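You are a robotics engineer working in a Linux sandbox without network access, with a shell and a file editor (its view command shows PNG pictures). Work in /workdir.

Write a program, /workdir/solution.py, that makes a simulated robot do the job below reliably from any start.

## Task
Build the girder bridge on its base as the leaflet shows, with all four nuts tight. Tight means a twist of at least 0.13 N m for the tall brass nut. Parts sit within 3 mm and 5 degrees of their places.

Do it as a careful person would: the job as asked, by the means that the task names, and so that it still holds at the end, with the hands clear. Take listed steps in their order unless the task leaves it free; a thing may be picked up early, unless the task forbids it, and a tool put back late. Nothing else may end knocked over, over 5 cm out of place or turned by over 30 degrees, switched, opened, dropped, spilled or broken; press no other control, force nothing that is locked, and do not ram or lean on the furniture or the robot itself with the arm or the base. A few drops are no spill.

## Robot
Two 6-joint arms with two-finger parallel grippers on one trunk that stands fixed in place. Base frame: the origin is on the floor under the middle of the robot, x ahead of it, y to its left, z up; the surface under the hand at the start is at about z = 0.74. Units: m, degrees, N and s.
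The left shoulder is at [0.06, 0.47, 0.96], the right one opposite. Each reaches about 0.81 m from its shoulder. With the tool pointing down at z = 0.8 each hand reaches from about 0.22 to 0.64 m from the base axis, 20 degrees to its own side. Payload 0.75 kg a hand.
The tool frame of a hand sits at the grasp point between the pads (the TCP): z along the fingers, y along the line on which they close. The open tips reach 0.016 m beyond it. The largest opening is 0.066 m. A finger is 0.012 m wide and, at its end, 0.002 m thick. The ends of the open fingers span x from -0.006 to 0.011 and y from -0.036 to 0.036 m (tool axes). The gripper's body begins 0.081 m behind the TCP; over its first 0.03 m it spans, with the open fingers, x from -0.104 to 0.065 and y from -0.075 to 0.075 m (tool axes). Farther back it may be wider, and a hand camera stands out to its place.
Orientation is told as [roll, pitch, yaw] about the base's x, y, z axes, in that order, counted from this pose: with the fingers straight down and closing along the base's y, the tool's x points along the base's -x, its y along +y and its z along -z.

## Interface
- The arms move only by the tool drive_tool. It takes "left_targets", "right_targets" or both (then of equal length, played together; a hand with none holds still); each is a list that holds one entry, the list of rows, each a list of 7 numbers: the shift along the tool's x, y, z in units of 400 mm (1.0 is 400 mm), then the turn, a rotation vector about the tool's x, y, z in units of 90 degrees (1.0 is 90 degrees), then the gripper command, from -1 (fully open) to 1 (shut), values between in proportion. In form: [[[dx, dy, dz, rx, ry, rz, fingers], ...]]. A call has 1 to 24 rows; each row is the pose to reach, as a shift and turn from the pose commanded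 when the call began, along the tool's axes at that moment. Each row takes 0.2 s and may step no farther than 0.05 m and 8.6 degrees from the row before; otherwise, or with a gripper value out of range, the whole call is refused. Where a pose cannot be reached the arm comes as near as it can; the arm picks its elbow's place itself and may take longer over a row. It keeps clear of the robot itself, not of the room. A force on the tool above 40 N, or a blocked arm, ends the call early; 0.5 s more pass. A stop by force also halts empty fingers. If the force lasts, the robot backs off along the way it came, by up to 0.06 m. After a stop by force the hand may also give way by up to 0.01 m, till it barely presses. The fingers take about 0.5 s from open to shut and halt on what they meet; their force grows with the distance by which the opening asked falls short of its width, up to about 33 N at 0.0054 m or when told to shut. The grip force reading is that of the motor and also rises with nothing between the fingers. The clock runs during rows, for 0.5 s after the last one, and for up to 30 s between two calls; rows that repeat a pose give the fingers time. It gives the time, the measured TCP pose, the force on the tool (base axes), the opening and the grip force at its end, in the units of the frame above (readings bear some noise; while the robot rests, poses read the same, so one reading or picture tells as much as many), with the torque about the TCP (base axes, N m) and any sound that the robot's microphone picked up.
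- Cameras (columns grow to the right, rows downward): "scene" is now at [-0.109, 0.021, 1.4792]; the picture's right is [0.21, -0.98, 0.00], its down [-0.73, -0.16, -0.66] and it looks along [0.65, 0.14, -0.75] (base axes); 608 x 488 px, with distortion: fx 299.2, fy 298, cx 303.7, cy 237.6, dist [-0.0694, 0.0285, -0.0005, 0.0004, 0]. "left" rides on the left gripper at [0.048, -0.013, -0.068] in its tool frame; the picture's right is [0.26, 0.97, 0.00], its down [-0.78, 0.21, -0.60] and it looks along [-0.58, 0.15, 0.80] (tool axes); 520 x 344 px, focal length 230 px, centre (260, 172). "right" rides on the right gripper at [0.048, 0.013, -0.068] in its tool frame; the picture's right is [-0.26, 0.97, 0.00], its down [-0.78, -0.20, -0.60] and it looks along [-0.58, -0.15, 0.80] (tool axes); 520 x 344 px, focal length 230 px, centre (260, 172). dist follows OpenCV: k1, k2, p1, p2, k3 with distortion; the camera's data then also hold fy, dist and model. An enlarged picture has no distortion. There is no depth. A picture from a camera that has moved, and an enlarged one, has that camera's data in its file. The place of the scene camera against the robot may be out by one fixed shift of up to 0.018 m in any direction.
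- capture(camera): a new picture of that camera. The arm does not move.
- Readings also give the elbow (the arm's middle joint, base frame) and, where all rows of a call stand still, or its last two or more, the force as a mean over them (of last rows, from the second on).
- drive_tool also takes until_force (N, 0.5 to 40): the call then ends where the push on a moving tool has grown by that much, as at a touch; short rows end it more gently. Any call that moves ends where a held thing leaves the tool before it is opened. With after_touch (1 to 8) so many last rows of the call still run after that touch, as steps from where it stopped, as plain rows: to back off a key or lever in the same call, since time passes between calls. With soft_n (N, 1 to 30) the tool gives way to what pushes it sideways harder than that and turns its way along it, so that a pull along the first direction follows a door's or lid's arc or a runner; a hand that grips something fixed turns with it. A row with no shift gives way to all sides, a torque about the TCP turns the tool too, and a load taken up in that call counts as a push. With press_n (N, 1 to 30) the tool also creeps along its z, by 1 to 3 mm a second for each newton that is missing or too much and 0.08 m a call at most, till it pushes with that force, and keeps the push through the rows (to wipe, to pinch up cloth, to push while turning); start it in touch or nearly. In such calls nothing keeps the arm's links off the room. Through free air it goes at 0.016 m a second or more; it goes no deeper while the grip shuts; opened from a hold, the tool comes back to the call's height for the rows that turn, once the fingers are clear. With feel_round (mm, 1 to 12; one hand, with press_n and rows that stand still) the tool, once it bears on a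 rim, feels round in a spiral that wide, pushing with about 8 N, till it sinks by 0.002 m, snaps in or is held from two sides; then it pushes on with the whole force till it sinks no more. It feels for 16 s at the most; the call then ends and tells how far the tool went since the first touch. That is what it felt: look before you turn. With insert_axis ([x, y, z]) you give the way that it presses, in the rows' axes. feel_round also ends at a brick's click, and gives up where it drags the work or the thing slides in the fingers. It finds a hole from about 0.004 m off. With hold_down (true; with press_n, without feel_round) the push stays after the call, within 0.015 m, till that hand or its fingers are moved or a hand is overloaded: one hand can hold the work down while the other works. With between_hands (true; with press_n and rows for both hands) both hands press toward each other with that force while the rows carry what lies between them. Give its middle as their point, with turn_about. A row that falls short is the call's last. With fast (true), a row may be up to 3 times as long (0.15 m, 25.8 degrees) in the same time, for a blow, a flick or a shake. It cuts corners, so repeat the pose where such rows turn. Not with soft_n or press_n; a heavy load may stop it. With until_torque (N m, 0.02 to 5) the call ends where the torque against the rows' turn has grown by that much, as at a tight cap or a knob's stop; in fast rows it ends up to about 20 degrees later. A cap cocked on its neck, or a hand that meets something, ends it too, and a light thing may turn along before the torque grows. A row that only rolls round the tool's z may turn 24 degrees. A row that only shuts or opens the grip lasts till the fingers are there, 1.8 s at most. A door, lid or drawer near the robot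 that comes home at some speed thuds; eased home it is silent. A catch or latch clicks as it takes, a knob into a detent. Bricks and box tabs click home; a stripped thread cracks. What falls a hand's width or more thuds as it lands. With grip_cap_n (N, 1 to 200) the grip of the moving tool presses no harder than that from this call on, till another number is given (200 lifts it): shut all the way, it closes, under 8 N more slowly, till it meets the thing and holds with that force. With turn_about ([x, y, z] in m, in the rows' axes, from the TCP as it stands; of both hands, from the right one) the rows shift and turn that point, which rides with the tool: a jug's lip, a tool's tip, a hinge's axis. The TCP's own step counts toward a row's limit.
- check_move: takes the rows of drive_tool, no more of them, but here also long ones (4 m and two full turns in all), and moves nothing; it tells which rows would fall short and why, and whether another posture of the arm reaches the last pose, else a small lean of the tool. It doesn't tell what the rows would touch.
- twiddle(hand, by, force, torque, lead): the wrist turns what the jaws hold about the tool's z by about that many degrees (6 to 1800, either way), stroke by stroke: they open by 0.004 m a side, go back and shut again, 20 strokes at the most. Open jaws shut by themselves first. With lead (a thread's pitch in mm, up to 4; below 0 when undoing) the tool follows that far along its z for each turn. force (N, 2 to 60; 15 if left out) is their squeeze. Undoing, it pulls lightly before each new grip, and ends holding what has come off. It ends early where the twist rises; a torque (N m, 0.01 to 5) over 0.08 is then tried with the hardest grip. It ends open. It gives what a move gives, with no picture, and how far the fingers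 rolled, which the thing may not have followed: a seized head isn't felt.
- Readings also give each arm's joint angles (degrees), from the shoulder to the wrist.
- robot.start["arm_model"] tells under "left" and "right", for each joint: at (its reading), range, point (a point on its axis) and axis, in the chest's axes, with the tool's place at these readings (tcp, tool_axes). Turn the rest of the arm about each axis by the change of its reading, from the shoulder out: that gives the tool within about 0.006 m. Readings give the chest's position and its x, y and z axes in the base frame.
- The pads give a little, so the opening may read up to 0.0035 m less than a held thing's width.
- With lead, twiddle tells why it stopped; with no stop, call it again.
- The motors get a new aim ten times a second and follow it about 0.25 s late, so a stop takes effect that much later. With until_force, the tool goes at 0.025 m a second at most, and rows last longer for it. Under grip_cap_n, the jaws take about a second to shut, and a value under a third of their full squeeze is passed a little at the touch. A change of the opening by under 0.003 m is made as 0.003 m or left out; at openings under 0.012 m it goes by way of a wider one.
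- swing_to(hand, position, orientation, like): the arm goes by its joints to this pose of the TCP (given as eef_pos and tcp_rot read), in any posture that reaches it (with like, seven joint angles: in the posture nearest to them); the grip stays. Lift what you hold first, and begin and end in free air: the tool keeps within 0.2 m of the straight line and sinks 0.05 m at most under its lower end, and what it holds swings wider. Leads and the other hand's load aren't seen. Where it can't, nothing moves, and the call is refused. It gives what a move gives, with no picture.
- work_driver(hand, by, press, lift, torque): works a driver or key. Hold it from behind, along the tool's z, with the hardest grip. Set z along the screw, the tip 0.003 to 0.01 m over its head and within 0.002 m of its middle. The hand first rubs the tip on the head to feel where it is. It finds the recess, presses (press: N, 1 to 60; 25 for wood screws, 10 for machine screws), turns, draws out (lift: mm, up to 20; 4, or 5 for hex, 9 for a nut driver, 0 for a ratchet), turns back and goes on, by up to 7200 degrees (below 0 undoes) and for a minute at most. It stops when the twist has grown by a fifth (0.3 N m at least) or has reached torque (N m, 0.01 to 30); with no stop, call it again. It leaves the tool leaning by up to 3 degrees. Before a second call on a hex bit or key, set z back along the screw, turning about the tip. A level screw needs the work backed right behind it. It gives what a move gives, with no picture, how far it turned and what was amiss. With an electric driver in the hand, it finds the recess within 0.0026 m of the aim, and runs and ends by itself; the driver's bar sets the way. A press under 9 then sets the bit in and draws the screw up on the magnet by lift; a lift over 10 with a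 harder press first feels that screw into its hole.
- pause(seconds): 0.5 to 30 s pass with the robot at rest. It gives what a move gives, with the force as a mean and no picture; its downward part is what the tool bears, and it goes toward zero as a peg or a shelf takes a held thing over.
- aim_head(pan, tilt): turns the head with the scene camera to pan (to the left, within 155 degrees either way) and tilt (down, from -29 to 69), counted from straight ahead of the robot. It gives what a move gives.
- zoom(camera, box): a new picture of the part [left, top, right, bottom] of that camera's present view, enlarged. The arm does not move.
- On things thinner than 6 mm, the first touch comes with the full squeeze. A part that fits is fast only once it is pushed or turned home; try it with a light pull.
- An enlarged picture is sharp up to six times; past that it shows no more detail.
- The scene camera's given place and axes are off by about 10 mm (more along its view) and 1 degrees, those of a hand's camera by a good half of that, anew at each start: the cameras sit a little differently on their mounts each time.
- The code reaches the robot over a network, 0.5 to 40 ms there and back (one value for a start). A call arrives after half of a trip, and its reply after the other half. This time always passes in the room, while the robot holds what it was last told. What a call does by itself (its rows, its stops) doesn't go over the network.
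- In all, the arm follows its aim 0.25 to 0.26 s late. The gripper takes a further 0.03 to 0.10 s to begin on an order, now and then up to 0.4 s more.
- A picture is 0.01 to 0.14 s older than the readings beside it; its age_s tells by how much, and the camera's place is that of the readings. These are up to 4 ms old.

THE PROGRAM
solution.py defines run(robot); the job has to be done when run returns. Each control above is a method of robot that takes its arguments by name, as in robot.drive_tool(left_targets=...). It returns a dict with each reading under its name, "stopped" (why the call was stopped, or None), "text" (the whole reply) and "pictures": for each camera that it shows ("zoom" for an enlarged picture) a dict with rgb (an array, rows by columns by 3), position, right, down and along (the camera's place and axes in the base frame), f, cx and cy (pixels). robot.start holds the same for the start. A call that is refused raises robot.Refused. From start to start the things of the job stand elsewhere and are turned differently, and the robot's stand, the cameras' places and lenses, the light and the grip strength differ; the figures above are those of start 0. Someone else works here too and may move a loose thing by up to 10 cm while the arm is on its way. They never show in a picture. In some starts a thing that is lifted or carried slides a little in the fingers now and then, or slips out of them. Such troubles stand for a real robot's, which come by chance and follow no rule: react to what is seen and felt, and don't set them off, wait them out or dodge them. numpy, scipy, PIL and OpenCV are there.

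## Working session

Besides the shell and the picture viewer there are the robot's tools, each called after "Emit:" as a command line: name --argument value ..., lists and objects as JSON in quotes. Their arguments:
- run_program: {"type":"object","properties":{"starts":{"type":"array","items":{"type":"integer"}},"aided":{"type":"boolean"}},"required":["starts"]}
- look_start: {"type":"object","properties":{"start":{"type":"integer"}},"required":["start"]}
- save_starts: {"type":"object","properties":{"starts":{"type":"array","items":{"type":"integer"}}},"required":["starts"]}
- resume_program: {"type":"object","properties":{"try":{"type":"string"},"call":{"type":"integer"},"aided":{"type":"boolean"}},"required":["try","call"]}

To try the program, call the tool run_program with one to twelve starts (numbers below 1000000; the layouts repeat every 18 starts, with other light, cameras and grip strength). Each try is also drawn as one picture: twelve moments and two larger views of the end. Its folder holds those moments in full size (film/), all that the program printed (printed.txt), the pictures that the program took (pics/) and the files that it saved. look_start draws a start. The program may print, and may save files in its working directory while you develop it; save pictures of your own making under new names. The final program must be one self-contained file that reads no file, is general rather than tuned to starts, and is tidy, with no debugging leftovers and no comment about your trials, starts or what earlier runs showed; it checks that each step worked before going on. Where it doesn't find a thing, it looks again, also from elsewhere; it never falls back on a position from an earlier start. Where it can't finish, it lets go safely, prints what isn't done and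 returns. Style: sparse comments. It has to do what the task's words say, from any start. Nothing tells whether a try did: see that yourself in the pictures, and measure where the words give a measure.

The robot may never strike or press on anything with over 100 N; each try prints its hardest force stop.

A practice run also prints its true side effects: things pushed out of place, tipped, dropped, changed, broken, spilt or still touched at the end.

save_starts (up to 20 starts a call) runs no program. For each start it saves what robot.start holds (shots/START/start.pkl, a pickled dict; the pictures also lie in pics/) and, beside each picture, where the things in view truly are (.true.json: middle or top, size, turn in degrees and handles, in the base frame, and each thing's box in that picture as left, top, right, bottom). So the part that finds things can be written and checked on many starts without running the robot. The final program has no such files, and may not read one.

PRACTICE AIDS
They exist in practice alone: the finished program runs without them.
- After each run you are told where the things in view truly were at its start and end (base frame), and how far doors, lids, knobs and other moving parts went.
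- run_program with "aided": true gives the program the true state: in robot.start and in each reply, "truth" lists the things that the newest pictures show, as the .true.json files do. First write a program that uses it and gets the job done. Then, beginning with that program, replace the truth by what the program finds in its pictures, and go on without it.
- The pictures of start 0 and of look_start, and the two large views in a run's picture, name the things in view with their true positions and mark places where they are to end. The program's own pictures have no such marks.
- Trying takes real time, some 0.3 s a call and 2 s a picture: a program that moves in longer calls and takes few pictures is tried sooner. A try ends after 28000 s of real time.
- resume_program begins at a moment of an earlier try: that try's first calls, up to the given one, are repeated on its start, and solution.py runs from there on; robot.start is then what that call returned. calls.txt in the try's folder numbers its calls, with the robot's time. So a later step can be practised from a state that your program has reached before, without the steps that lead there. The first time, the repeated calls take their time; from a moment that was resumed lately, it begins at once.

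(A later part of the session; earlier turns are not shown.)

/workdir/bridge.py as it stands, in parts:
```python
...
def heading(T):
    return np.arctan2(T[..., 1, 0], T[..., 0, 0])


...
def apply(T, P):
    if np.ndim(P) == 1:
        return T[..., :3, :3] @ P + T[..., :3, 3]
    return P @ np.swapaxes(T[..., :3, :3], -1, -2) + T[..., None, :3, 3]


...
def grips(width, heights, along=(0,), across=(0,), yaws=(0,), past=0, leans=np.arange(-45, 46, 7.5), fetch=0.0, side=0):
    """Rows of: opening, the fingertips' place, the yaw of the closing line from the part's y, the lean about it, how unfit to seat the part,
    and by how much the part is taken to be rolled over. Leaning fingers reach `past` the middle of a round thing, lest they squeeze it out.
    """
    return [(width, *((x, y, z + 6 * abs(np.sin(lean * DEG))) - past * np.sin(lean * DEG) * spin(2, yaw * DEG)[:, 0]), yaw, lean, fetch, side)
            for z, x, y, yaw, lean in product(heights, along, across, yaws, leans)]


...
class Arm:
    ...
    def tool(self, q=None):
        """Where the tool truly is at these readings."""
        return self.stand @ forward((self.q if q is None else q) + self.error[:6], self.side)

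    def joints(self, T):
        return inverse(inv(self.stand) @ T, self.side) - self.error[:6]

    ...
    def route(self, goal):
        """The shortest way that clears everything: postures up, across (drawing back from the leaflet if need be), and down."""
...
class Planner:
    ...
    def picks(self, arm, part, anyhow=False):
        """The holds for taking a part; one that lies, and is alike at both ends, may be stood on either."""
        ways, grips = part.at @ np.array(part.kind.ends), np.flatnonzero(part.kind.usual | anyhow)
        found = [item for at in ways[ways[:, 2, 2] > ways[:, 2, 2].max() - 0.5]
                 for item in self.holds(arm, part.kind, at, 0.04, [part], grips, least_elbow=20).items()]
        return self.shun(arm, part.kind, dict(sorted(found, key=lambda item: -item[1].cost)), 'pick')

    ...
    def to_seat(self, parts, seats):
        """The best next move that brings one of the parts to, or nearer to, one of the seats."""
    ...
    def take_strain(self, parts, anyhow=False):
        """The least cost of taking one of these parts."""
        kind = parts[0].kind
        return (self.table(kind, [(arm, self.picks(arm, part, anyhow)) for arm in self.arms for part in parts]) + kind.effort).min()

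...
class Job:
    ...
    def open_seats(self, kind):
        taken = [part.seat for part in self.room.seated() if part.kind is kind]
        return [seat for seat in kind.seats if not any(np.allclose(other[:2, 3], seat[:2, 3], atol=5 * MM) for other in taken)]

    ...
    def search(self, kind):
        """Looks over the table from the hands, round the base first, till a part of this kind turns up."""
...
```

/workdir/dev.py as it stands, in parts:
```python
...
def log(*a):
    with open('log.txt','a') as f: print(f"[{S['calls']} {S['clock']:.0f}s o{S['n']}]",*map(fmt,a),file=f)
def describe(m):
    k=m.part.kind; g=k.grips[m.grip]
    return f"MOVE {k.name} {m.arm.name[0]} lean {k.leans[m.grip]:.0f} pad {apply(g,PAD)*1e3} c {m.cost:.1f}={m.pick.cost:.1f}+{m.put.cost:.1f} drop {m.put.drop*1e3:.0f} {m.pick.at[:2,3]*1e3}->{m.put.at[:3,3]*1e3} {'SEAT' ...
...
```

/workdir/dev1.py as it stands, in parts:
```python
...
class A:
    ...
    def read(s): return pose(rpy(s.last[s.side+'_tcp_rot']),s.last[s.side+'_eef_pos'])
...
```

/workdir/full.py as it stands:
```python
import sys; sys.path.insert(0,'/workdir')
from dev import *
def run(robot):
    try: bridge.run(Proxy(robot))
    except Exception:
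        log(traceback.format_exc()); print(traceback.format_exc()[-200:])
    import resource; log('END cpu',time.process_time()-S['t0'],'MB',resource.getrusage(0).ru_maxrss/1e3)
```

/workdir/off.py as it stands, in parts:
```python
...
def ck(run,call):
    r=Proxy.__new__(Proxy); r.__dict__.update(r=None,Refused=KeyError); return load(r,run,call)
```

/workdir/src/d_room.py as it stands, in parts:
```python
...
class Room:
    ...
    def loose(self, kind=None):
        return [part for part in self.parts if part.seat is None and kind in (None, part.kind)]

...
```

```bash
cd /workdir; cp -r src src_045; grep -h "twist.*True" runs/045_start*/log.txt | cut -d']' -f2- | cut -c1-110 | head -70; for s in 55 63; do echo == $s; grep -n "MOVE\|TROUBLE\|slide\|PUSH" runs/045_start$s/log.txt | cut -c1-190 | head -42; done
```

```text
  twist 0.44 14.04 True 0.10 0.00 [ 0 19 25 23]
  twist 0.57 14.04 True 0.10 0.00 [ 0 21 25 32]
  twist 0.57 14.33 True 0.13 0.00 [ 0 16 27 30]
  twist 0.26 14.22 True 0.12 0.00 [ 0 18 27 30]
  twist 0.81 14.16 True 0.10 0.20 [ 0 13 23 27]
  twist 0.93 24.11 True 0.10 0.90 [ 0 17 21 22 18 16]
  twist 0.66 14.30 True 0.10 1.00 [ 0 29 11 19]
  twist 0.32 23.97 True 0.10 1.00 [ 0 14 23 22 14 16]
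  twist 0.73 18.67 True 0.12 0.80 [ 0 15 18 22 19]
  twist 1.13 13.95 True 0.12 0.80 [ 0 18 19 20]
  twist 0.27 24.48 True 0.09 0.80 [ 0 18 17 22 19 19]
  twist 0.31 19.31 True 0.09 0.80 [ 0 16 23 24 18]
  twist 1.00 18.96 True 0.10 0.00 [ 0 15 21 23 26]
  twist 1.00 14.09 True 0.11 0.30 [ 0 21 26 28]
  twist 1.20 29.24 True 0.11 0.90 [ 0 13 19 24 23 19 19]
  twist 0.85 23.99 True 0.10 0.90 [ 0 14 16 23 18 20]
  twist 0.89 14.26 True 0.11 0.00 [ 0 16 22 26]
  twist 1.16 13.69 True 0.11 0.00 [ 0 20 27 30]
  twist 0.58 14.16 True 0.11 0.00 [ 0 22 23 32]
  twist 0.50 9.12 True 0.11 0.00 [ 0 27 28]
  twist 0.42 19.00 True 0.10 0.80 [ 0 14 18 28 17]
  twist 1.01 18.84 True 0.10 0.80 [ 0 21 20 21 25]
  twist 0.29 19.22 True 0.11 0.80 [ 0 19 20 22 24]
  twist 0.43 19.48 True 0.11 0.80 [ 0 16 21 24 21]
  twist 0.47 34.29 True 0.11 1.20 [ 0 14 18 20 18 24 23 20]
  twist 0.71 13.82 True 0.11 0.00 [ 0 13 26 28]
  twist 0.13 29.41 True 0.11 0.90 [ 0 17 15 19 27 19 23]
  twist 0.93 13.34 True 0.12 0.00 [ 0 12 21 30]
  twist 0.85 23.80 True 0.12 0.00 [ 0 17 21 21 26 38]
  twist 0.20 19.01 True 0.09 0.00 [ 0 12 15 25 30]
  twist 0.52 19.13 True 0.09 0.00 [ 0 17 21 25 28]
  twist 0.86 23.75 True 0.11 0.20 [ 0 14 16 23 24 28]
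  twist 1.21 18.93 True 0.11 0.20 [ 0 14 22 24 28]
  twist 0.15 19.07 True 0.10 0.40 [ 0 19 23 25 26]
  twist 0.19 14.38 True 0.10 0.20 [ 0 21 22 27]
  twist 0.85 23.51 True 0.13 0.20 [ 0 13 18 19 23 28]
  twist 1.11 8.67 True 0.13 0.20 [ 0 26 28]
  twist 0.47 24.18 True 0.12 0.20 [ 0  9 17 21 25 28]
  twist 0.49 9.53 True 0.13 0.20 [ 0 25 32]
  twist 0.56 23.88 True 0.08 0.40 [ 0 10 14 17 24 27]
  twist 0.78 18.76 True 0.09 0.30 [ 0 17 23 24 29]
  twist 0.66 9.17 True 0.09 0.30 [ 0 21 29]
  twist 0.77 29.09 True 0.09 0.80 [ 0 15 14 18 22 25 21]
== 55
7:[77 115s o0] MOVE pier l lean -22 pad [ 0.8  0.  21.3] c 1.1=0.0+0.3 drop 0 [682.3 285.6]->[513.1 -17.  755.6] SEAT
39:[127 173s o15] MOVE pier l lean -38 pad [ 1.2  0.  28.7] c 3.1=0.0+0.9 drop 0 [647.7  82.9]->[589.6 -10.9 755.6] SEAT
68:[168 221s o29] MOVE pier l lean -8 pad [ 0.3  0.  19.8] c 1.2=0.0+0.0 drop 0 [590.6 189.7]->[355.  60. 740.] 
80:[189 252s o34] MOVE pier r lean -8 pad [ 0.3  0.  25.8] c 0.3=0.0+0.0 drop 0 [355.5  59.7]->[ 532.4 -220.6  755.6] SEAT
105:[228 296s o47] MOVE pier l lean -15 pad [ 0.5  0.  20.6] c 1.8=0.1+0.0 drop 0 [645.  180.7]->[355.  60. 740.] 
117:[250 330s o52] MOVE pier r lean -8 pad [ 0.3  0.  25.8] c 0.4=0.0+0.1 drop 0 [356.2  58.6]->[ 608.2 -213.8  755.5] SEAT
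142:[290 378s o64] MOVE girder l lean -45 pad [-12.    0.    7.2] c 4.8=0.8+0.9 drop 0 [415.2 104.6]->[552.2 -14.7 781.2] SEAT
168:[333 429s o76] MOVE girder l lean -15 pad [ 0.   0.3 15.2] c 5.5=0.0+0.1 drop 0 [571.1  96.5]->[340. 100. 740.] 
181:[349 456s o81] TROUBLE the girder has slipped out of the fingers ridge.py", line 1051, in drive
186:[391 500s o85] TROUBLE no girder is to be found ridge.py", line 2204, in fetch
191:[429 537s o89] TROUBLE no girder is to be found ridge.py", line 2204, in fetch
196:[467 574s o93] TROUBLE no girder is to be found ridge.py", line 2204, in fetch
201:[505 611s o97] TROUBLE no girder is to be found ridge.py", line 2204, in fetch
206:[543 649s o101] TROUBLE no girder is to be found ridge.py", line 2204, in fetch
211:[581 686s o105] TROUBLE no girder is to be found ridge.py", line 2204, in fetch
216:[619 723s o109] TROUBLE no girder is to be found ridge.py", line 2204, in fetch
221:[657 760s o113] TROUBLE no girder is to be found ridge.py", line 2204, in fetch
226:[695 797s o117] TROUBLE no girder is to be found ridge.py", line 2204, in fetch
231:[733 834s o121] TROUBLE no girder is to be found ridge.py", line 2204, in fetch
236:[771 872s o125] TROUBLE no girder is to be found ridge.py", line 2204, in fetch
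== 63
7:[76 112s o0] MOVE pier l lean -15 pad [ 0.5  0.  20.6] c 0.5=0.1+0.1 drop 0 [671.7 350.5]->[473.7  39.5 755.6] SEAT
32:[115 155s o13] MOVE pier l lean -30 pad [ 1.  0. 28.] c 1.6=0.0+0.2 drop 0 [579.8 106.1]->[549.8  41.6 755.6] SEAT
58:[154 198s o26] MOVE pier l lean 0 pad [ 0.  0. 19.] c 0.8=0.0+0.0 drop 0 [383.3 211.1]->[325.  40. 740.] 
70:[174 229s o31] MOVE pier r lean 0 pad [ 0.  0. 25.] c 0.2=0.0+0.0 drop 0 [324.7  40.1]->[ 478.8 -163.3  755.6] SEAT
101:[219 276s o47] MOVE pier l lean -22 pad [ 0.8  0.  21.3] c 2.1=0.0+0.1 drop 0 [615.8 161.4]->[340.  20. 740.] 
119:[246 320s o55] MOVE pier r lean -8 pad [ 0.3  0.  25.8] c 0.3=0.0+0.0 drop 0 [340.1  19.6]->[ 555.2 -161.3  755.6] SEAT
147:[288 367s o69] MOVE girder l lean 22 pad [0.  0.  5.3] c 1.4=0.1+0.6 drop 0 [462.4 288.4]->[511.9  40.8 781.1] SEAT
171:[325 411s o81] MOVE girder l lean 15 pad [0.  0.  4.6] c 3.6=0.5+0.0 drop 0 [448.1 114.2]->[385. 140. 740.] 
181:[342 438s o85] MOVE girder r lean -38 pad [-12.    0.    6.7] c 4.2=1.4+0.5 drop 0 [385.4 141.4]->[ 517.4 -162.5  781.1] SEAT
208:[382 489s o98] MOVE deck r lean -15 pad [0.  0.  4.1] c 1.2=0.8+0.1 drop 0 [406.  -70.6]->[514.5 -61.1 793.1] SEAT
232:[414 538s o109] slide [-120.   30.] MOVE deck r lean -15 pad [0.  0.  4.1] c 0.6=0.2+0.0 drop 0 [514.6 -61.1]->[394.6 -31.1 793.1]  tie
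233:[414 538s o109] MOVE tie l lean 0 pad [0. 0. 3.] c 0.2=0.0+0.0 drop 0 [321.   92.1]->[280. 100. 740.] 
243:[432 570s o113] slide [-80.  60.] MOVE deck r lean -15 pad [0.  0.  4.1] c 0.6=0.2+0.0 drop 0 [514.6 -61.1]->[434.6  -1.1 793.1]  None
261:[457 608s o116] MOVE truss r lean -8 pad [ 0.   0.  43.8] c 0.3=0.0+0.2 drop 0 [269.8 -75.2]->[397.6  -1.3 793.1] SEAT
287:[493 648s o129] MOVE truss r lean 22 pad [ 0.   0.  45.3] c 1.6=0.2+0.7 drop 0 [ 339.1 -133.3]->[473.6  -0.5 793.1] SEAT
316:[534 698s o143] MOVE tie l lean 0 pad [0. 0. 3.] c 0.0=0.0+0.0 drop 0 [325.9 301.9]->[434.9 100.7 845.1] SEAT
350:[580 749s o160] MOVE tie l lean -8 pad [0.  0.  3.8] c 0.2=0.1+0.1 drop 0 [281.5 101. ]->[435.7  33.  845.1] SEAT
373:[619 796s o171] MOVE tie l lean 30 pad [0. 0. 6.] c 1.8=0.0+0.5 drop 0 [287.5 201.5]->[436.4 -34.9 845.1] SEAT
397:[657 840s o183] MOVE tie l lean -15 pad [0.  8.8 5.1] c 5.2=0.2+0.0 drop 0 [469.9 187.6]->[295.  60. 740.] 
415:[685 886s o191] MOVE tie r lean 0 pad [0. 0. 3.] c 0.1=0.0+0.1 drop 0 [296.5  59.4]->[ 436.8 -102.8  845.1] SEAT
449:[731 940s o208] MOVE nut r lean 0 pad [-2.5  0.   2.5] c 0.9=0.0+0.9 drop 7 [ 569.9 -251.4]->[ 399.1 -103.3  846.7] SEAT
549:[1030 1335s o282] MOVE nut r lean 0 pad [-2.5  0.   2.5] c 1.2=0.0+1.2 drop 7 [ 531.8 -320.7]->[ 475.2 -102.2  846.3] SEAT
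645:[1318 1723s o338] MOVE nut r lean -45 pad [0.7 0.  6.7] c 10.3=0.3+1.3 drop 0 [627.  -68.5]->[325. 180. 740.] 
658:[1344 1763s o364] MOVE nut l lean 0 pad [-2.5  0.   2.5] c 0.9=0.0+0.9 drop 7 [325.8 180.9]->[397.9 100.  847.2] SEAT
760:[1644 2163s o423] MOVE nut r lean -45 pad [0.7 0.  6.7] c 10.8=0.6+1.3 drop 0 [615.8 -26.1]->[325. 180. 740.] 
763:[1648 2176s o426] slide [-25. -30.] None None
764:[1648 2176s o426] PUSH left [435.4  -1.2] [435.5 -36.2] [514.6 -61.1] 1.30
775:[1671 2210s o428] slide [-25.  30.] None None
776:[1671 2210s o428] PUSH right [436.6 -36.3] [435.9  -1.3] [514.6 -61.1] 0.34
785:[1691 2238s o430] slide [-25. -30.] None None
786:[1691 2238s o430] PUSH left [436.1  -4.6] [436.6 -39.6] [514.6 -61.1] 0.71
797:[1713 2268s o432] slide [-25.  30.] None None
798:[1713 2268s o432] PUSH right [437.  -35.1] [436.1  -0.1] [514.6 -61.1] -0.07
806:[1732 2295s o434] slide [-25. -30.] None None
807:[1732 2295s o434] PUSH left [436.6  -4.2] [437.5 -39.1] [514.6 -61.1] 0.04
818:[1755 2328s o436] TROUBLE there is no way to move a nut on bridge.py", line 2267, in step
828:[1785 2360s o450] TROUBLE there is no way to move a nut on bridge.py", line 2267, in step
837:[1814 2392s o464] TROUBLE there is no way to move a nut on bridge.py", line 2267, in step
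846:[1843 2424s o478] TROUBLE there is no way to move a nut on bridge.py", line 2267, in step
855:[1872 2455s o492] TROUBLE there is no way to move a nut on bridge.py", line 2267, in step
864:[1901 2486s o506] TROUBLE there is no way to move a nut on bridge.py", line 2267, in step
873:[1930 2518s o520] TROUBLE there is no way to move a nut on bridge.py", line 2267, in step
```

```bash
cd /workdir && sed -n 168,186p runs/045_start55/log.txt | cut -c1-200; sed -n 345,352p runs/045_start55/calls.txt | cut -c1-260; ls runs/045_start55/film | head -20; echo; sed -n 755,828p runs/045_start63/log.txt | grep -v "haul\|CHECK" | cut -c1-180
```

```text
[333 429s o76] MOVE girder l lean -15 pad [ 0.   0.3 15.2] c 5.5=0.0+0.1 drop 0 [571.1  96.5]->[340. 100. 740.] 
[336 438s o77] locate girder 0.73 [ 0.3  0.1  0.6 -0.1 -0.1 -0.2]
[336 438s o77]  align 3.78 [ 4.7 -1.   3.5  0.1  0.9 -0.1] 51.34
[338 441s o78] locate girder 0.78 [-0.  -0.1 -0.1 -0.1 -0.1 -0. ]
[338 441s o78]  align 2.23 [-2.   1.7 -1.7 -0.2 -0.6  0.2] 51.17
[340 444s o79] locate girder 0.78 [ 0.1 -0.   0.1 -0.1 -0.1  0. ]
[340 444s o79]  align 2.47 [ 3.2  0.3  2.6  0.2  0.4 -0.2] 51.33
[342 447s o80] locate girder 0.77 [-0.1 -0.1 -0.  -0.1 -0.1 -0. ]
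[342 447s o80]  align 1.41 [ 1.5  0.7  0.8 -0.1  0.3 -0.1] 50.97
[344 449s o80]  down False [ 0.5  1.6 -0.4 -0.2  0.1 -0. ] [1.  1.3 0.2]
[345 450s o80]  width 4.80 6.00 33.30
[348 452s o81]  inspect 0 0.84 452.00 [ 0.1  0.1  0.3 -0.  -0.2  0.1] hand [ 0.3 -0.   0.5  0.   0.1 -0. ] 4.80
[349 456s o81] !! drive_tool stopped in row 15 (left hand): the held thing left the tool; the commanded pose is now the measured one ['heard: thud', 'stopped in row 15 (left hand): the held thing left
[349 456s o81] TROUBLE the girder has slipped out of the fingers ridge.py", line 1051, in drive
[349 456s o81] CHECKPOINT  cpu 20.79
[362 464s o81]  on pins girder 0.00 -85.00 [ 0.4  0.3 22.2 -0.4  0.5 -0. ]
[362 464s o81] survey [ 561.6 -115.9] -84.79 missing [0, 1, 0, 0, 0, 0]
[362 464s o81] CHECKPOINT  cpu 23.36
[391 500s o85] TROUBLE no girder is to be found ridge.py", line 2204, in fetch
345 450.5 s drive_tool
346 452.4 s drive_tool
347 452.5 s zoom
348 452.6 s zoom
349 456.4 s drive_tool
350 457.7 s drive_tool
351 458.8 s drive_tool
352 460.2 s drive_tool
00_0s.png
01_51s.png
02_77s.png
03_120s.png
04_152s.png
05_213s.png
06_267s.png
07_372s.png
08_461s.png
09_640s.png
10_751s.png
11_873s.png

[1632 2154s o419]  width 12.40 13.00 25.40
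[1638 2159s o419]  twist 0.13 29.41 True 0.11 0.90 [ 0 17 15 19 27 19 23]
[1644 2163s o420]  base 4 0.81 [-0.1 -0.3  0.   0.   0.   0.1] hand [-0.3 -0.8  0.6  0.2  0.7  0.3]
[1644 2163s o423]  check 0.87 [ -0.4  -0.1   0.3  -0.4   0.4 172.4]
[1644 2163s o423] MOVE nut r lean -45 pad [0.7 0.  6.7] c 10.8=0.6+1.3 drop 0 [615.8 -26.1]->[325. 180. 740.] 
[1648 2176s o426] locate nut 1.00 [  0.1  -0.4   0.1  -0.   -0.  -11.6]
[1648 2176s o426] slide [-25. -30.] None None
[1648 2176s o426] PUSH left [435.4  -1.2] [435.5 -36.2] [514.6 -61.1] 1.30
[1654 2186s o427]  base 4 0.71 [ 0. -0.  0.  0.  0.  0.] hand [ 0.6  0.   0.5  0.3 -0.1 -0.2]
[1671 2210s o428]  base 4 0.71 [ 0.7 -1.7  0.  -0.  -0.   0.2] hand [0.8 0.6 0.8 0.1 0.  0.1]
[1671 2210s o428] slide [-25.  30.] None None
[1671 2210s o428] PUSH right [436.6 -36.3] [435.9  -1.3] [514.6 -61.1] 0.34
[1677 2219s o429]  base 4 0.75 [-0. -0.  0. -0. -0.  0.] hand [-0.3 -0.5  1.3  0.  -0.   0.1]
[1691 2238s o430]  base 4 0.76 [ 1.6 -4.   0.  -0.   0.   0.5] hand [ 0.1 -0.6  1.4 -0.  -0.1  0. ]
[1691 2238s o430] slide [-25. -30.] None None
[1691 2238s o430] PUSH left [436.1  -4.6] [436.6 -39.6] [514.6 -61.1] 0.71
[1697 2247s o431]  base 4 0.70 [-0.  -0.1  0.  -0.   0.   0. ] hand [ 0.8  0.7  1.1  0.1 -0.2  0.1]
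[1713 2268s o432]  base 4 0.71 [ 0.1 -4.4  0.  -0.  -0.   0.1] hand [ 0.6  0.7  1.3  0.1 -0.2  0. ]
[1713 2268s o432] slide [-25.  30.] None None
[1713 2268s o432] PUSH right [437.  -35.1] [436.1  -0.1] [514.6 -61.1] -0.07
[1719 2277s o433]  base 4 0.75 [ 0. -0.  0. -0. -0. -0.] hand [-0.  -0.6  1.2 -0.  -0.1 -0. ]
[1732 2295s o434]  base 4 0.76 [ 1.4 -2.5  0.  -0.   0.   0.5] hand [-0.  -0.4  1.4 -0.  -0.2  0. ]
[1732 2295s o434] slide [-25. -30.] None None
[1732 2295s o434] PUSH left [436.6  -4.2] [437.5 -39.1] [514.6 -61.1] 0.04
[1738 2304s o435]  base 4 0.70 [-0. -0.  0. -0.  0.  0.] hand [ 0.8  0.6  0.8  0.1 -0.2  0.1]
[1755 2328s o436]  base 4 0.71 [ 0.3 -1.9  0.  -0.   0.   0.2] hand [ 0.8  0.7  0.8  0.1 -0.   0.1]
[1755 2328s o436] TROUBLE there is no way to move a nut on bridge.py", line 2267, in step
[1764 2333s o436]   unmoved nut 0.83 [-0.7  0.3 -0.1]
[1764 2333s o436]   seated deck 0.57 64.50
[1764 2333s o436] survey [437.9 -42.9] -87.61 missing [0, 0, 0, 0, 0, 0]
[1776 2356s o450]  anyhow nut 0.97 210.50 [214 212 212 212 211  81  80  73] [616.1 -26.5 744.8] [0.01, -0.0, 1.0]
[1785 2360s o450]   seated deck 0.56 66.00
[1785 2360s o450] survey [437.9 -42.9] -87.61 missing [0, 0, 0, 0, 0, 0]
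[1785 2360s o450] TROUBLE there is no way to move a nut on bridge.py", line 2267, in step
```

View /workdir/runs/045_start55/film.png

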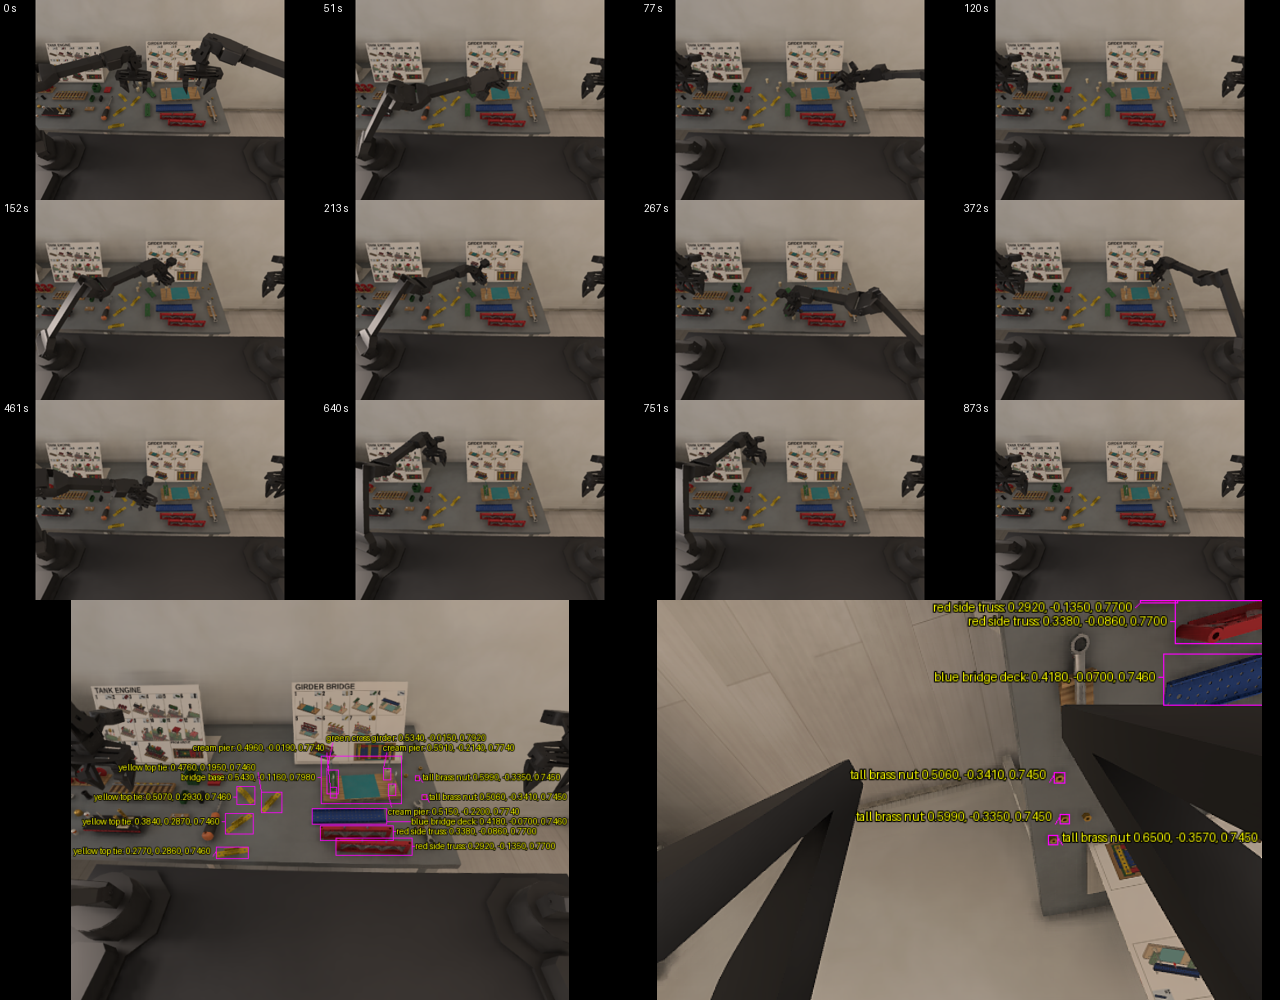

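```bash
cd /workdir && cat off.py | head -30; cat > t48.py <<'E'
from off import *
j0=ck('045_start55',333); j=ck('045_start55',349)
a=j.arms[0]; print('stop at',apply(a.tool(),PAD)*1e3, a.q/DEG)
m=j0.planner.to_seat(j0.room.loose(GIRDER),j0.open_seats(GIRDER)); print(describe(m))
a=m.arm; a.held=m.part; a.grip=inv(GIRDER.grips[m.grip]); a.q=a.joints(up(0.025)@m.pick.at@GIRDER.grips[m.grip]); a.opening=0
a.reply=dict(a.reply,left_grip_width=0.005)
r=a.route(a.joints(up(0.022)@m.put.at@GIRDER.grips[m.grip]))
rows=a.rows(r[0],0.03)+[r[0][-1]]+a.rows(r[1])
for n,q in enumerate(rows): print(n+1,apply(a.tool(q),PAD)*1e3,q/DEG)
print('safe',j0.room.safe.round(2))
j=ck('045_start63',1644); pl=j.planner; nut=j.room.loose(NUT)[0]; print(nut.at[:3,3]*1e3,heading(nut.at)/DEG,[len(pl.picks(a,nut,True)) for a in j.arms])
j=ck('045_start63',1648); pl=j.planner; nut=j.room.loose(NUT)[0]; print(nut.at[:3,3]*1e3,heading(nut.at)/DEG,[len(pl.picks(a,nut,True)) for a in j.arms])
for c in (1648,1671,1691):
  j=ck('045_start63',c); pl=j.planner; nut=j.room.loose(NUT)[0]
  print(c,pl.take_strain([nut]),[(a.name,NUT.leans[g],NUT.widths[g],round(h.cost,1),NUT.effort[g].round(1)) for a in j.arms for g,h in pl.picks(a,nut,True).items()])
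E
python t48.py
```

```text
from dev import *
S['draw']=0
bridge.log=lambda *a: print(*map(fmt,a))
class R:
    Refused=KeyError
def ck(run,call):
    r=Proxy.__new__(Proxy); r.__dict__.update(r=None,Refused=KeyError); return load(r,run,call)
stop at [342.6 101.  835. ] [ 56.4  21.6 103.5  -8.6  44.8  42.7]
MOVE girder l lean -15 pad [ 0.   0.3 15.2] c 5.5=0.0+0.1 drop 0 [571.1  96.5]->[340. 100. 740.] 
1 [571.3  96.2 790.2] [ 34.1  55.1  50.9   9.1  60.6 -21.9]
2 [571.3  96.2 810.2] [ 34.1  53.6  50.    9.   63.  -21.6]
3 [571.3  96.2 830.2] [ 34.1  52.3  48.6   8.9  65.7 -21.3]
4 [571.2  96.3 840.2] [ 34.1  51.7  47.8   8.8  67.1 -21.2]
5 [571.2  96.3 840.2] [ 34.1  51.7  47.8   8.8  67.1 -21.2]
6 [556.7  90.6 840.5] [ 35.7  49.5  51.9   7.5  65.4 -16.5]
7 [526.1  81.9 841.1] [39.  45.1 60.   4.8 62.1 -7.2]
8 [493.8  76.8 841.4] [42.3 40.7 68.1  2.2 58.8  2.1]
9 [460.4  75.4 841.4] [45.6 36.3 76.2 -0.5 55.5 11.4]
10 [426.2  77.7 841. ] [48.8 31.9 84.3 -3.1 52.1 20.7]
11 [391.7  83.8 840. ] [52.1 27.5 92.4 -5.8 48.8 30. ]
12 [357.3  93.6 838.3] [ 55.4  23.1 100.5  -8.5  45.5  39.3]
13 [340.2  99.9 837.2] [ 57.1  20.9 104.5  -9.8  43.8  43.9]
safe [[-1.  -0.   0.3]
 [ 0.2  1.  -0.5]
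 [ 0.5 -0.9 -0.7]
 [-0.1 -1.  -0.3]
 [-0.5 -0.9 -0.1]
 [ 0.   1.  -0.3]
 [ 1.  -0.  -0.7]
 [ 1.  -0.  -0.7]
 [-0.6  0.8 -0.1]
 [-0.2  1.  -0.3]]
[615.8 -26.1 740. ] -11.990337400180753 [0, 1]
[615.9 -26.6 740.1] 36.44303352028939 [0, 0]
1648 inf []
1671 14.405321747918427 [('right', np.float64(-45.0), np.float64(0.013000000000000001), np.float64(7.8), np.float64(6.6))]
1691 inf []
```

```bash
cd /workdir && cat > t49.py <<'E'
from off import *
import re,glob
for f in sorted(glob.glob('runs/*/log.txt')):
    L=open(f).read().split('\n'); run=f.split('/')[1]
    for i,l in enumerate(L):
        if 'left the tool' in l:
            c=int(l[1:].split()[0]); mv=[x for x in L[:i] if 'MOVE' in x][-1]; w=[x for x in L[:i] if ' width' in x][-1]
            fo=[x for x in L[i:i+25] if 'anyhow' in x or 'found' in x][:2]
            try:
                j=ck(run,c); a=j.arms['right hand' in l]; p=apply(a.tool(),PAD)*1e3
            except Exception as e: p=None
            print(run,mv.split('] ',1)[1][5:48],mv.split('drop')[1][2:45],'t',w.split()[1],l.split()[1],re.search(r'row \d+',l)[0] if 'row' in l else '','at',p,'|',fo[-1].split('] ',1)[1][:20] if fo else '', fo[-1][-45:] if fo else '')
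E
python t49.py | cut -c1-260 | tail -30
```

```text
034_start1 pier l lean -38 pad [-2.   0.  21.1] c 2.0=  [635.1  61.4]->[574.1 -30.4 755.6] SEAT t 185s 207s row 4 at [572.8 -24.7 777.9] |  
034_start1 pier l lean -38 pad [-2.   0.  21.1] c 2.0=  [635.1  61.4]->[574.1 -30.4 755.6] SEAT t 185s 207s row 4 at [572.8 -24.7 777.9] |  
034_start6 girder l lean 38 pad [12.   0.   6.7] c 2.9  [458.7 282.5]->[515.  -22.5 781.1] SEAT t 494s 532s row 20 at [461.7 256.2 967.6] |  
034_start6 girder l lean 38 pad [12.   0.   6.7] c 2.9  [458.7 282.5]->[515.  -22.5 781.1] SEAT t 494s 532s row 20 at [461.7 256.2 967.6] |  
034_start7 girder l lean 30 pad [ 0.   0.  16.6] c 9.3  [701.2 317.2]->[655. 300. 740.]  t 429s 442s row 20 at [653.5 298.2 768.2] |  
034_start7 girder l lean 30 pad [ 0.   0.  16.6] c 9.3  [701.2 317.2]->[655. 300. 740.]  t 429s 442s row 20 at [653.5 298.2 768.2] |  
043_start50 truss l lean -45 pad [33.9  0.  57.2] c 15.  [548.4 294.5]->[550. 300. 740.]  t 899s 904s row 5 at [483.8 301.9 864.6] |  anyhow truss 0.80 1 8  393] [557.  304.3 747.2] [0.0, 1.0, -0.03]
044_start37 pier l lean -15 pad [ 0.5  0.  20.6] c 2.0=  [670.4 309.7]->[340.  80. 740.]  t 294s 299s row 10 at [542.  153.3 813.6] |  anyhow pier 1.00 40 03 400] [570.9 200.8 750.9] [1.0, 0.01, -0.0]
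044_start51 girder r lean -45 pad [12.   0.   7.2] c 6.  [591.1  20.8]->[515.6 -97.9 781.1] SEAT t 448s 452s row 7 at [600.5  24.3 888.6] |  found nut 1.61 [ 65 ]  found nut 1.61 [ 654.8 -356.2  746.5] 0.00
044_start53 pier l lean 0 pad [ 0.  0. 19.] c 1.5=0.0+0  [551.9 319.9]->[400.  80. 740.]  t 325s 330s row 10 at [464.6 148.9 823.6] |  anyhow pier 0.98 39 00] [520.  247.9 751.4] [-0.77, -0.64, -0.01]
044_start53 pier r lean -15 pad [ 0.5  0.  26.6] c 0.6=  [554.4 -86.8]->[ 591.1 -166.4  755.6] SEAT t 412s 415s row 7 at [551.8 -87.9 800.7] |  anyhow pier 1.00 38 362 361] [550.6 -89.1 775.3] [0.0, -0.0, 1.0]
044_start57 deck r lean -8 pad [0.  0.  3.3] c 1.8=0.2+  [ 531.9 -274.5]->[ 531.3 -274.6  793.1] SE t 576s 580s row 6 at [ 524.3 -275.8  866.2] |  anyhow deck 0.64 66 ] [ 542.2 -281.   796.2] [-0.0, -0.96, -0.26]
045_start55 girder l lean -15 pad [ 0.   0.3 15.2] c 5.  [571.1  96.5]->[340. 100. 740.]  t 450s 456s row 15 at [342.6 101.  835. ] | TROUBLE no girder is is to be found ridge.py", line 2204, in fetch
045_start56 tie l lean 0 pad [0. 0. 3.] c 0.1=0.1+0.0 d  [453.5 318.6]->[421.7 148.9 845.1] SEAT t 834s 838s row 5 at [450.1 319.5 855.6] |  anyhow tie 0.98 847 76 432] [436.2 317.3 749.4] [0.0, -1.0, 0.01]
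045_start61 deck r lean 22 pad [0.  0.  4.8] c 1.9=0.6+  [ 458.6 -159.9]->[571.  -62.7 793.1] SEAT t 504s 528s row 5 at [575.  -63.8 891.5] |  found nut 1.32 [ 67 ]  found nut 1.32 [ 675.  -152.3  740. ] 1.00
045_start62 pier l lean -38 pad [ 1.2  0.  22.7] c 3.3=  [607.7  50.4]->[482.  -31.7 755.6]  t 294s 296s row 7 at [611.1  46.6 790.5] |  anyhow pier 1.00 36 381 381] [608.1  48.9 758.5] [-0.0, 0.0, 1.0]
045_start62 girder l lean -15 pad [-36.    0.    4.6] c  [383.8 185.7]->[ 325. -140.  740.]  t 467s 470s row 6 at [349.3 178.6 766.8] |  anyhow girder 0.91  78  107] [382.6 185.2 750.4] [-0.0, 0.0, 1.0]
045_start66 deck r lean -15 pad [-15.    0.    4.1] c 2  [430.8 -36.4]->[555.4 -74.5 793.1] SEAT t 486s 491s row 1 at [432.2 -49.3 770.3] |  anyhow deck 0.94 22  1208] [430.2 -36.9 745.9] [-0.0, -0.01, 1.0]
```

```bash
cd /workdir && cat t33.py; grep -n "out of reach" -B8 -A8 runs/045_start67/log.txt | cut -c1-420 | head -40
```

```text
from off import *
import glob
NM={'bridge base':BASE,'cream pier':PIER,'green cross girder':GIRDER,'blue bridge deck':DECK,'red side truss':TRUSS,'yellow top tie':TIE,'tall brass nut':NUT}
def setup(s):
    r=R(); r.start=pickle.load(open(f'shots/{s%18}/start.pkl','rb')); job=Job(r); room=job.room
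    ts=[t for f in glob.glob(f'shots/{s%18}/pics/*.true.json') for t in json.load(open(f))['things'] if t['name'] in NM]
    seen=set()
    for t in ts:
        if tuple(t['centre']) in seen: continue
        seen.add(tuple(t['centre'])); k=NM[t['name']]; p=Part(k,flat(*t['centre'][:2],TABLE,t['yaw']*DEG))
        if k is BASE: room.base=p
        else: room.parts.append(p)
    X,Y,Z=np.meshgrid(*[np.arange(a,b,CELL) for a,b in AREA.T],LAYERS,indexing='ij'); b=room.base.at[:3,3]
    solid=((X>b[0]+0.15+0.47*np.maximum(Z-.02,0))&(np.abs(Y-b[1])<0.21)&(Z<0.26))|((np.abs(X-0.44)<0.09)&(np.abs(Y-b[1]+0.23)<0.015)&(Z<0.04))|((np.abs(X-0.45)<0.1)&(np.abs(Y-b[1]-0.45)<0.015)&(Z<0.04))
    room.clutter=np.float32(ndimage.distance_transform_edt(~solid,sampling=(CELL,CELL,LAYERS[1]))); room.floor=room.clutter[...,0]
    room.safe=ConvexHull(np.vstack([apply(t.at,t.kind.shape.corners*(0.9,1,1))[:,:2] for t in room.things()])).equations
    if os.environ.get('REAL'):
        run=sorted(glob.glob(f'runs/{os.environ["REAL"]}_start{s}'))[-1][5:]; calls=sorted(int(f[:-4]) for f in os.listdir(f'runs/{run}/ck') if f[0].isdigit())
        old=ck(run,calls[min(2,len(calls)-1)]); room.base.at=old.room.base.at; room.parts=[Part(p.kind,p.at) for p in old.room.parts]; room.safe=old.room.safe
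        if os.environ['REAL']>'034': room.clutter,room.floor=old.room.clutter,old.room.floor
        for a,o in zip(job.arms,old.arms): a.set_error(o.error)
    for a in job.arms: a.calibrated=True
    out=[]
    def carry(m):
        out.append(f"{m.part.kind.name[:2]}{'' if m.seat is not None else '~'}{m.arm.name[0]}{m.part.kind.leans[m.grip]:.0f}"+(f'({m.cost:.0f})' if m.cost>6 and m.seat is not None or m.pick.cost>3 else ''))
        m.part.at=m.put.at; m.part.seat=m.seat; m.part.tight=True
    def drag(m):
        d=(m.put.at-m.pick.at)[:2,3]*1e3; out.append(f'DRAG{m.part.kind.name[0]}({d[0]:.0f},{d[1]:.0f})'); room.set_base(m.put.at@inv(m.pick.at)@room.base.at); return True
    def push(arm,touch,goal):
        d=(goal-room.base.at)[:2,3]*1e3; out.append(f'PUSH({d[0]:.0f},{d[1]:.0f})'); room.set_base(goal)
    def search(kind): raise Trouble('-')
    job.carry=carry; job.hands.drag=drag; job.hands.push=push; job.use=lambda a:a; job.survey=lambda:0; job.search=search; job.audit=lambda:setattr(job,'audited',True)
    return job,out
bridge.log=lambda *a:0
if __name__=='__main__':
  for s in map(int,sys.argv[1:]):
    job,out=setup(s); t=time.time(); b=job.room.base.at[:2,3]*1e3
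    try:
        for n in range(60):
            if not job.step(): break
    except Trouble as e: out.append(str(e).upper())
    print(s,b.round().astype(int),' '.join(out),f'{time.time()-t:.0f}s',flush=True)
728-[1573 2010s o420] MOVE nut r lean 30 pad [-0.5  0.   5.5] c 8.3=0.7+0.1 drop 0 [626.6 -72.1]->[280. -20. 740.] 
729-[1577 2022s o423] locate nut 0.92 [-0.   0.2 -1.1  0.3  0.1 -1.3]
730-[1577 2022s o423]  align 4.79 [-6.5  0.7  1.8  0.3 -0.6 -1. ] 41.36
731-[1579 2025s o424] locate nut 1.00 [ 0.1 -0.4  1.2  0.2 -0.2 -0.3]
732-[1579 2025s o424]  align 0.36 [-0.5  0.2  0.2  0.1 -0.1 -0.4] 39.85
733-[1580 2027s o424]  down False [-3.  -0.7  1.2  0.3 -0.5 -0.3] [-1.7 -1.  -2.4]
734-[1581 2028s o424]  width 12.20 13.00 29.20
735-[1584 2030s o441]  inspect 16 0.98 47.50 [ 1.5 -0.1 -0.3  0.1  4.3  0.8] hand [-1.  -0.5  0.4  0.  -0.  -0. ] 12.20
736:[1588 2045s o441] !! drive_tool None ["right hand out of reach, approached as far as the arm can: row 7 (row 7: the arm would meet the robot's body; short by 0.004 m and 0.0 degrees)"]
737:[1588 2045s o441] TROUBLE the right arm was stopped: out of reach idge.py", line 1163, in stroke
738-[1588 2045s o441] CHECKPOINT  cpu 114.89
739-[1599 2052s o441] survey [434.5  29.9] -95.10 missing [0, 0, 0, 0, 0, 0]
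740-[1599 2052s o441]  put away [ 475. -220.  740.] 1.00 0.74
741-[1603 2062s o442]  inspect 0 0.98 81.00 [-0.2  0.2  1.7 -1.3 -0.8 -0.5] hand [-0.   0.3  0.3 -0.  -0.1 -0. ] 12.20
742-[1606 2065s o443]  inspect 0 0.97 77.50 [-0.   0.  -0.  -0.2 -0.1 -0.1] hand [-0.1  0.3  0.2  0.  -0.1  0. ] 12.20
743-[1609 2068s o443]  set down 1.18 [-1.3  0.1  1.2  0.1  0.3 -0. ]
744-[1612 2071s o446] locate nut 1.00 [ 0.4 -0.3  0.4 -0.   0.2  0. ]
745-[1612 2071s o446] CHECKPOINT  cpu 119.10
```

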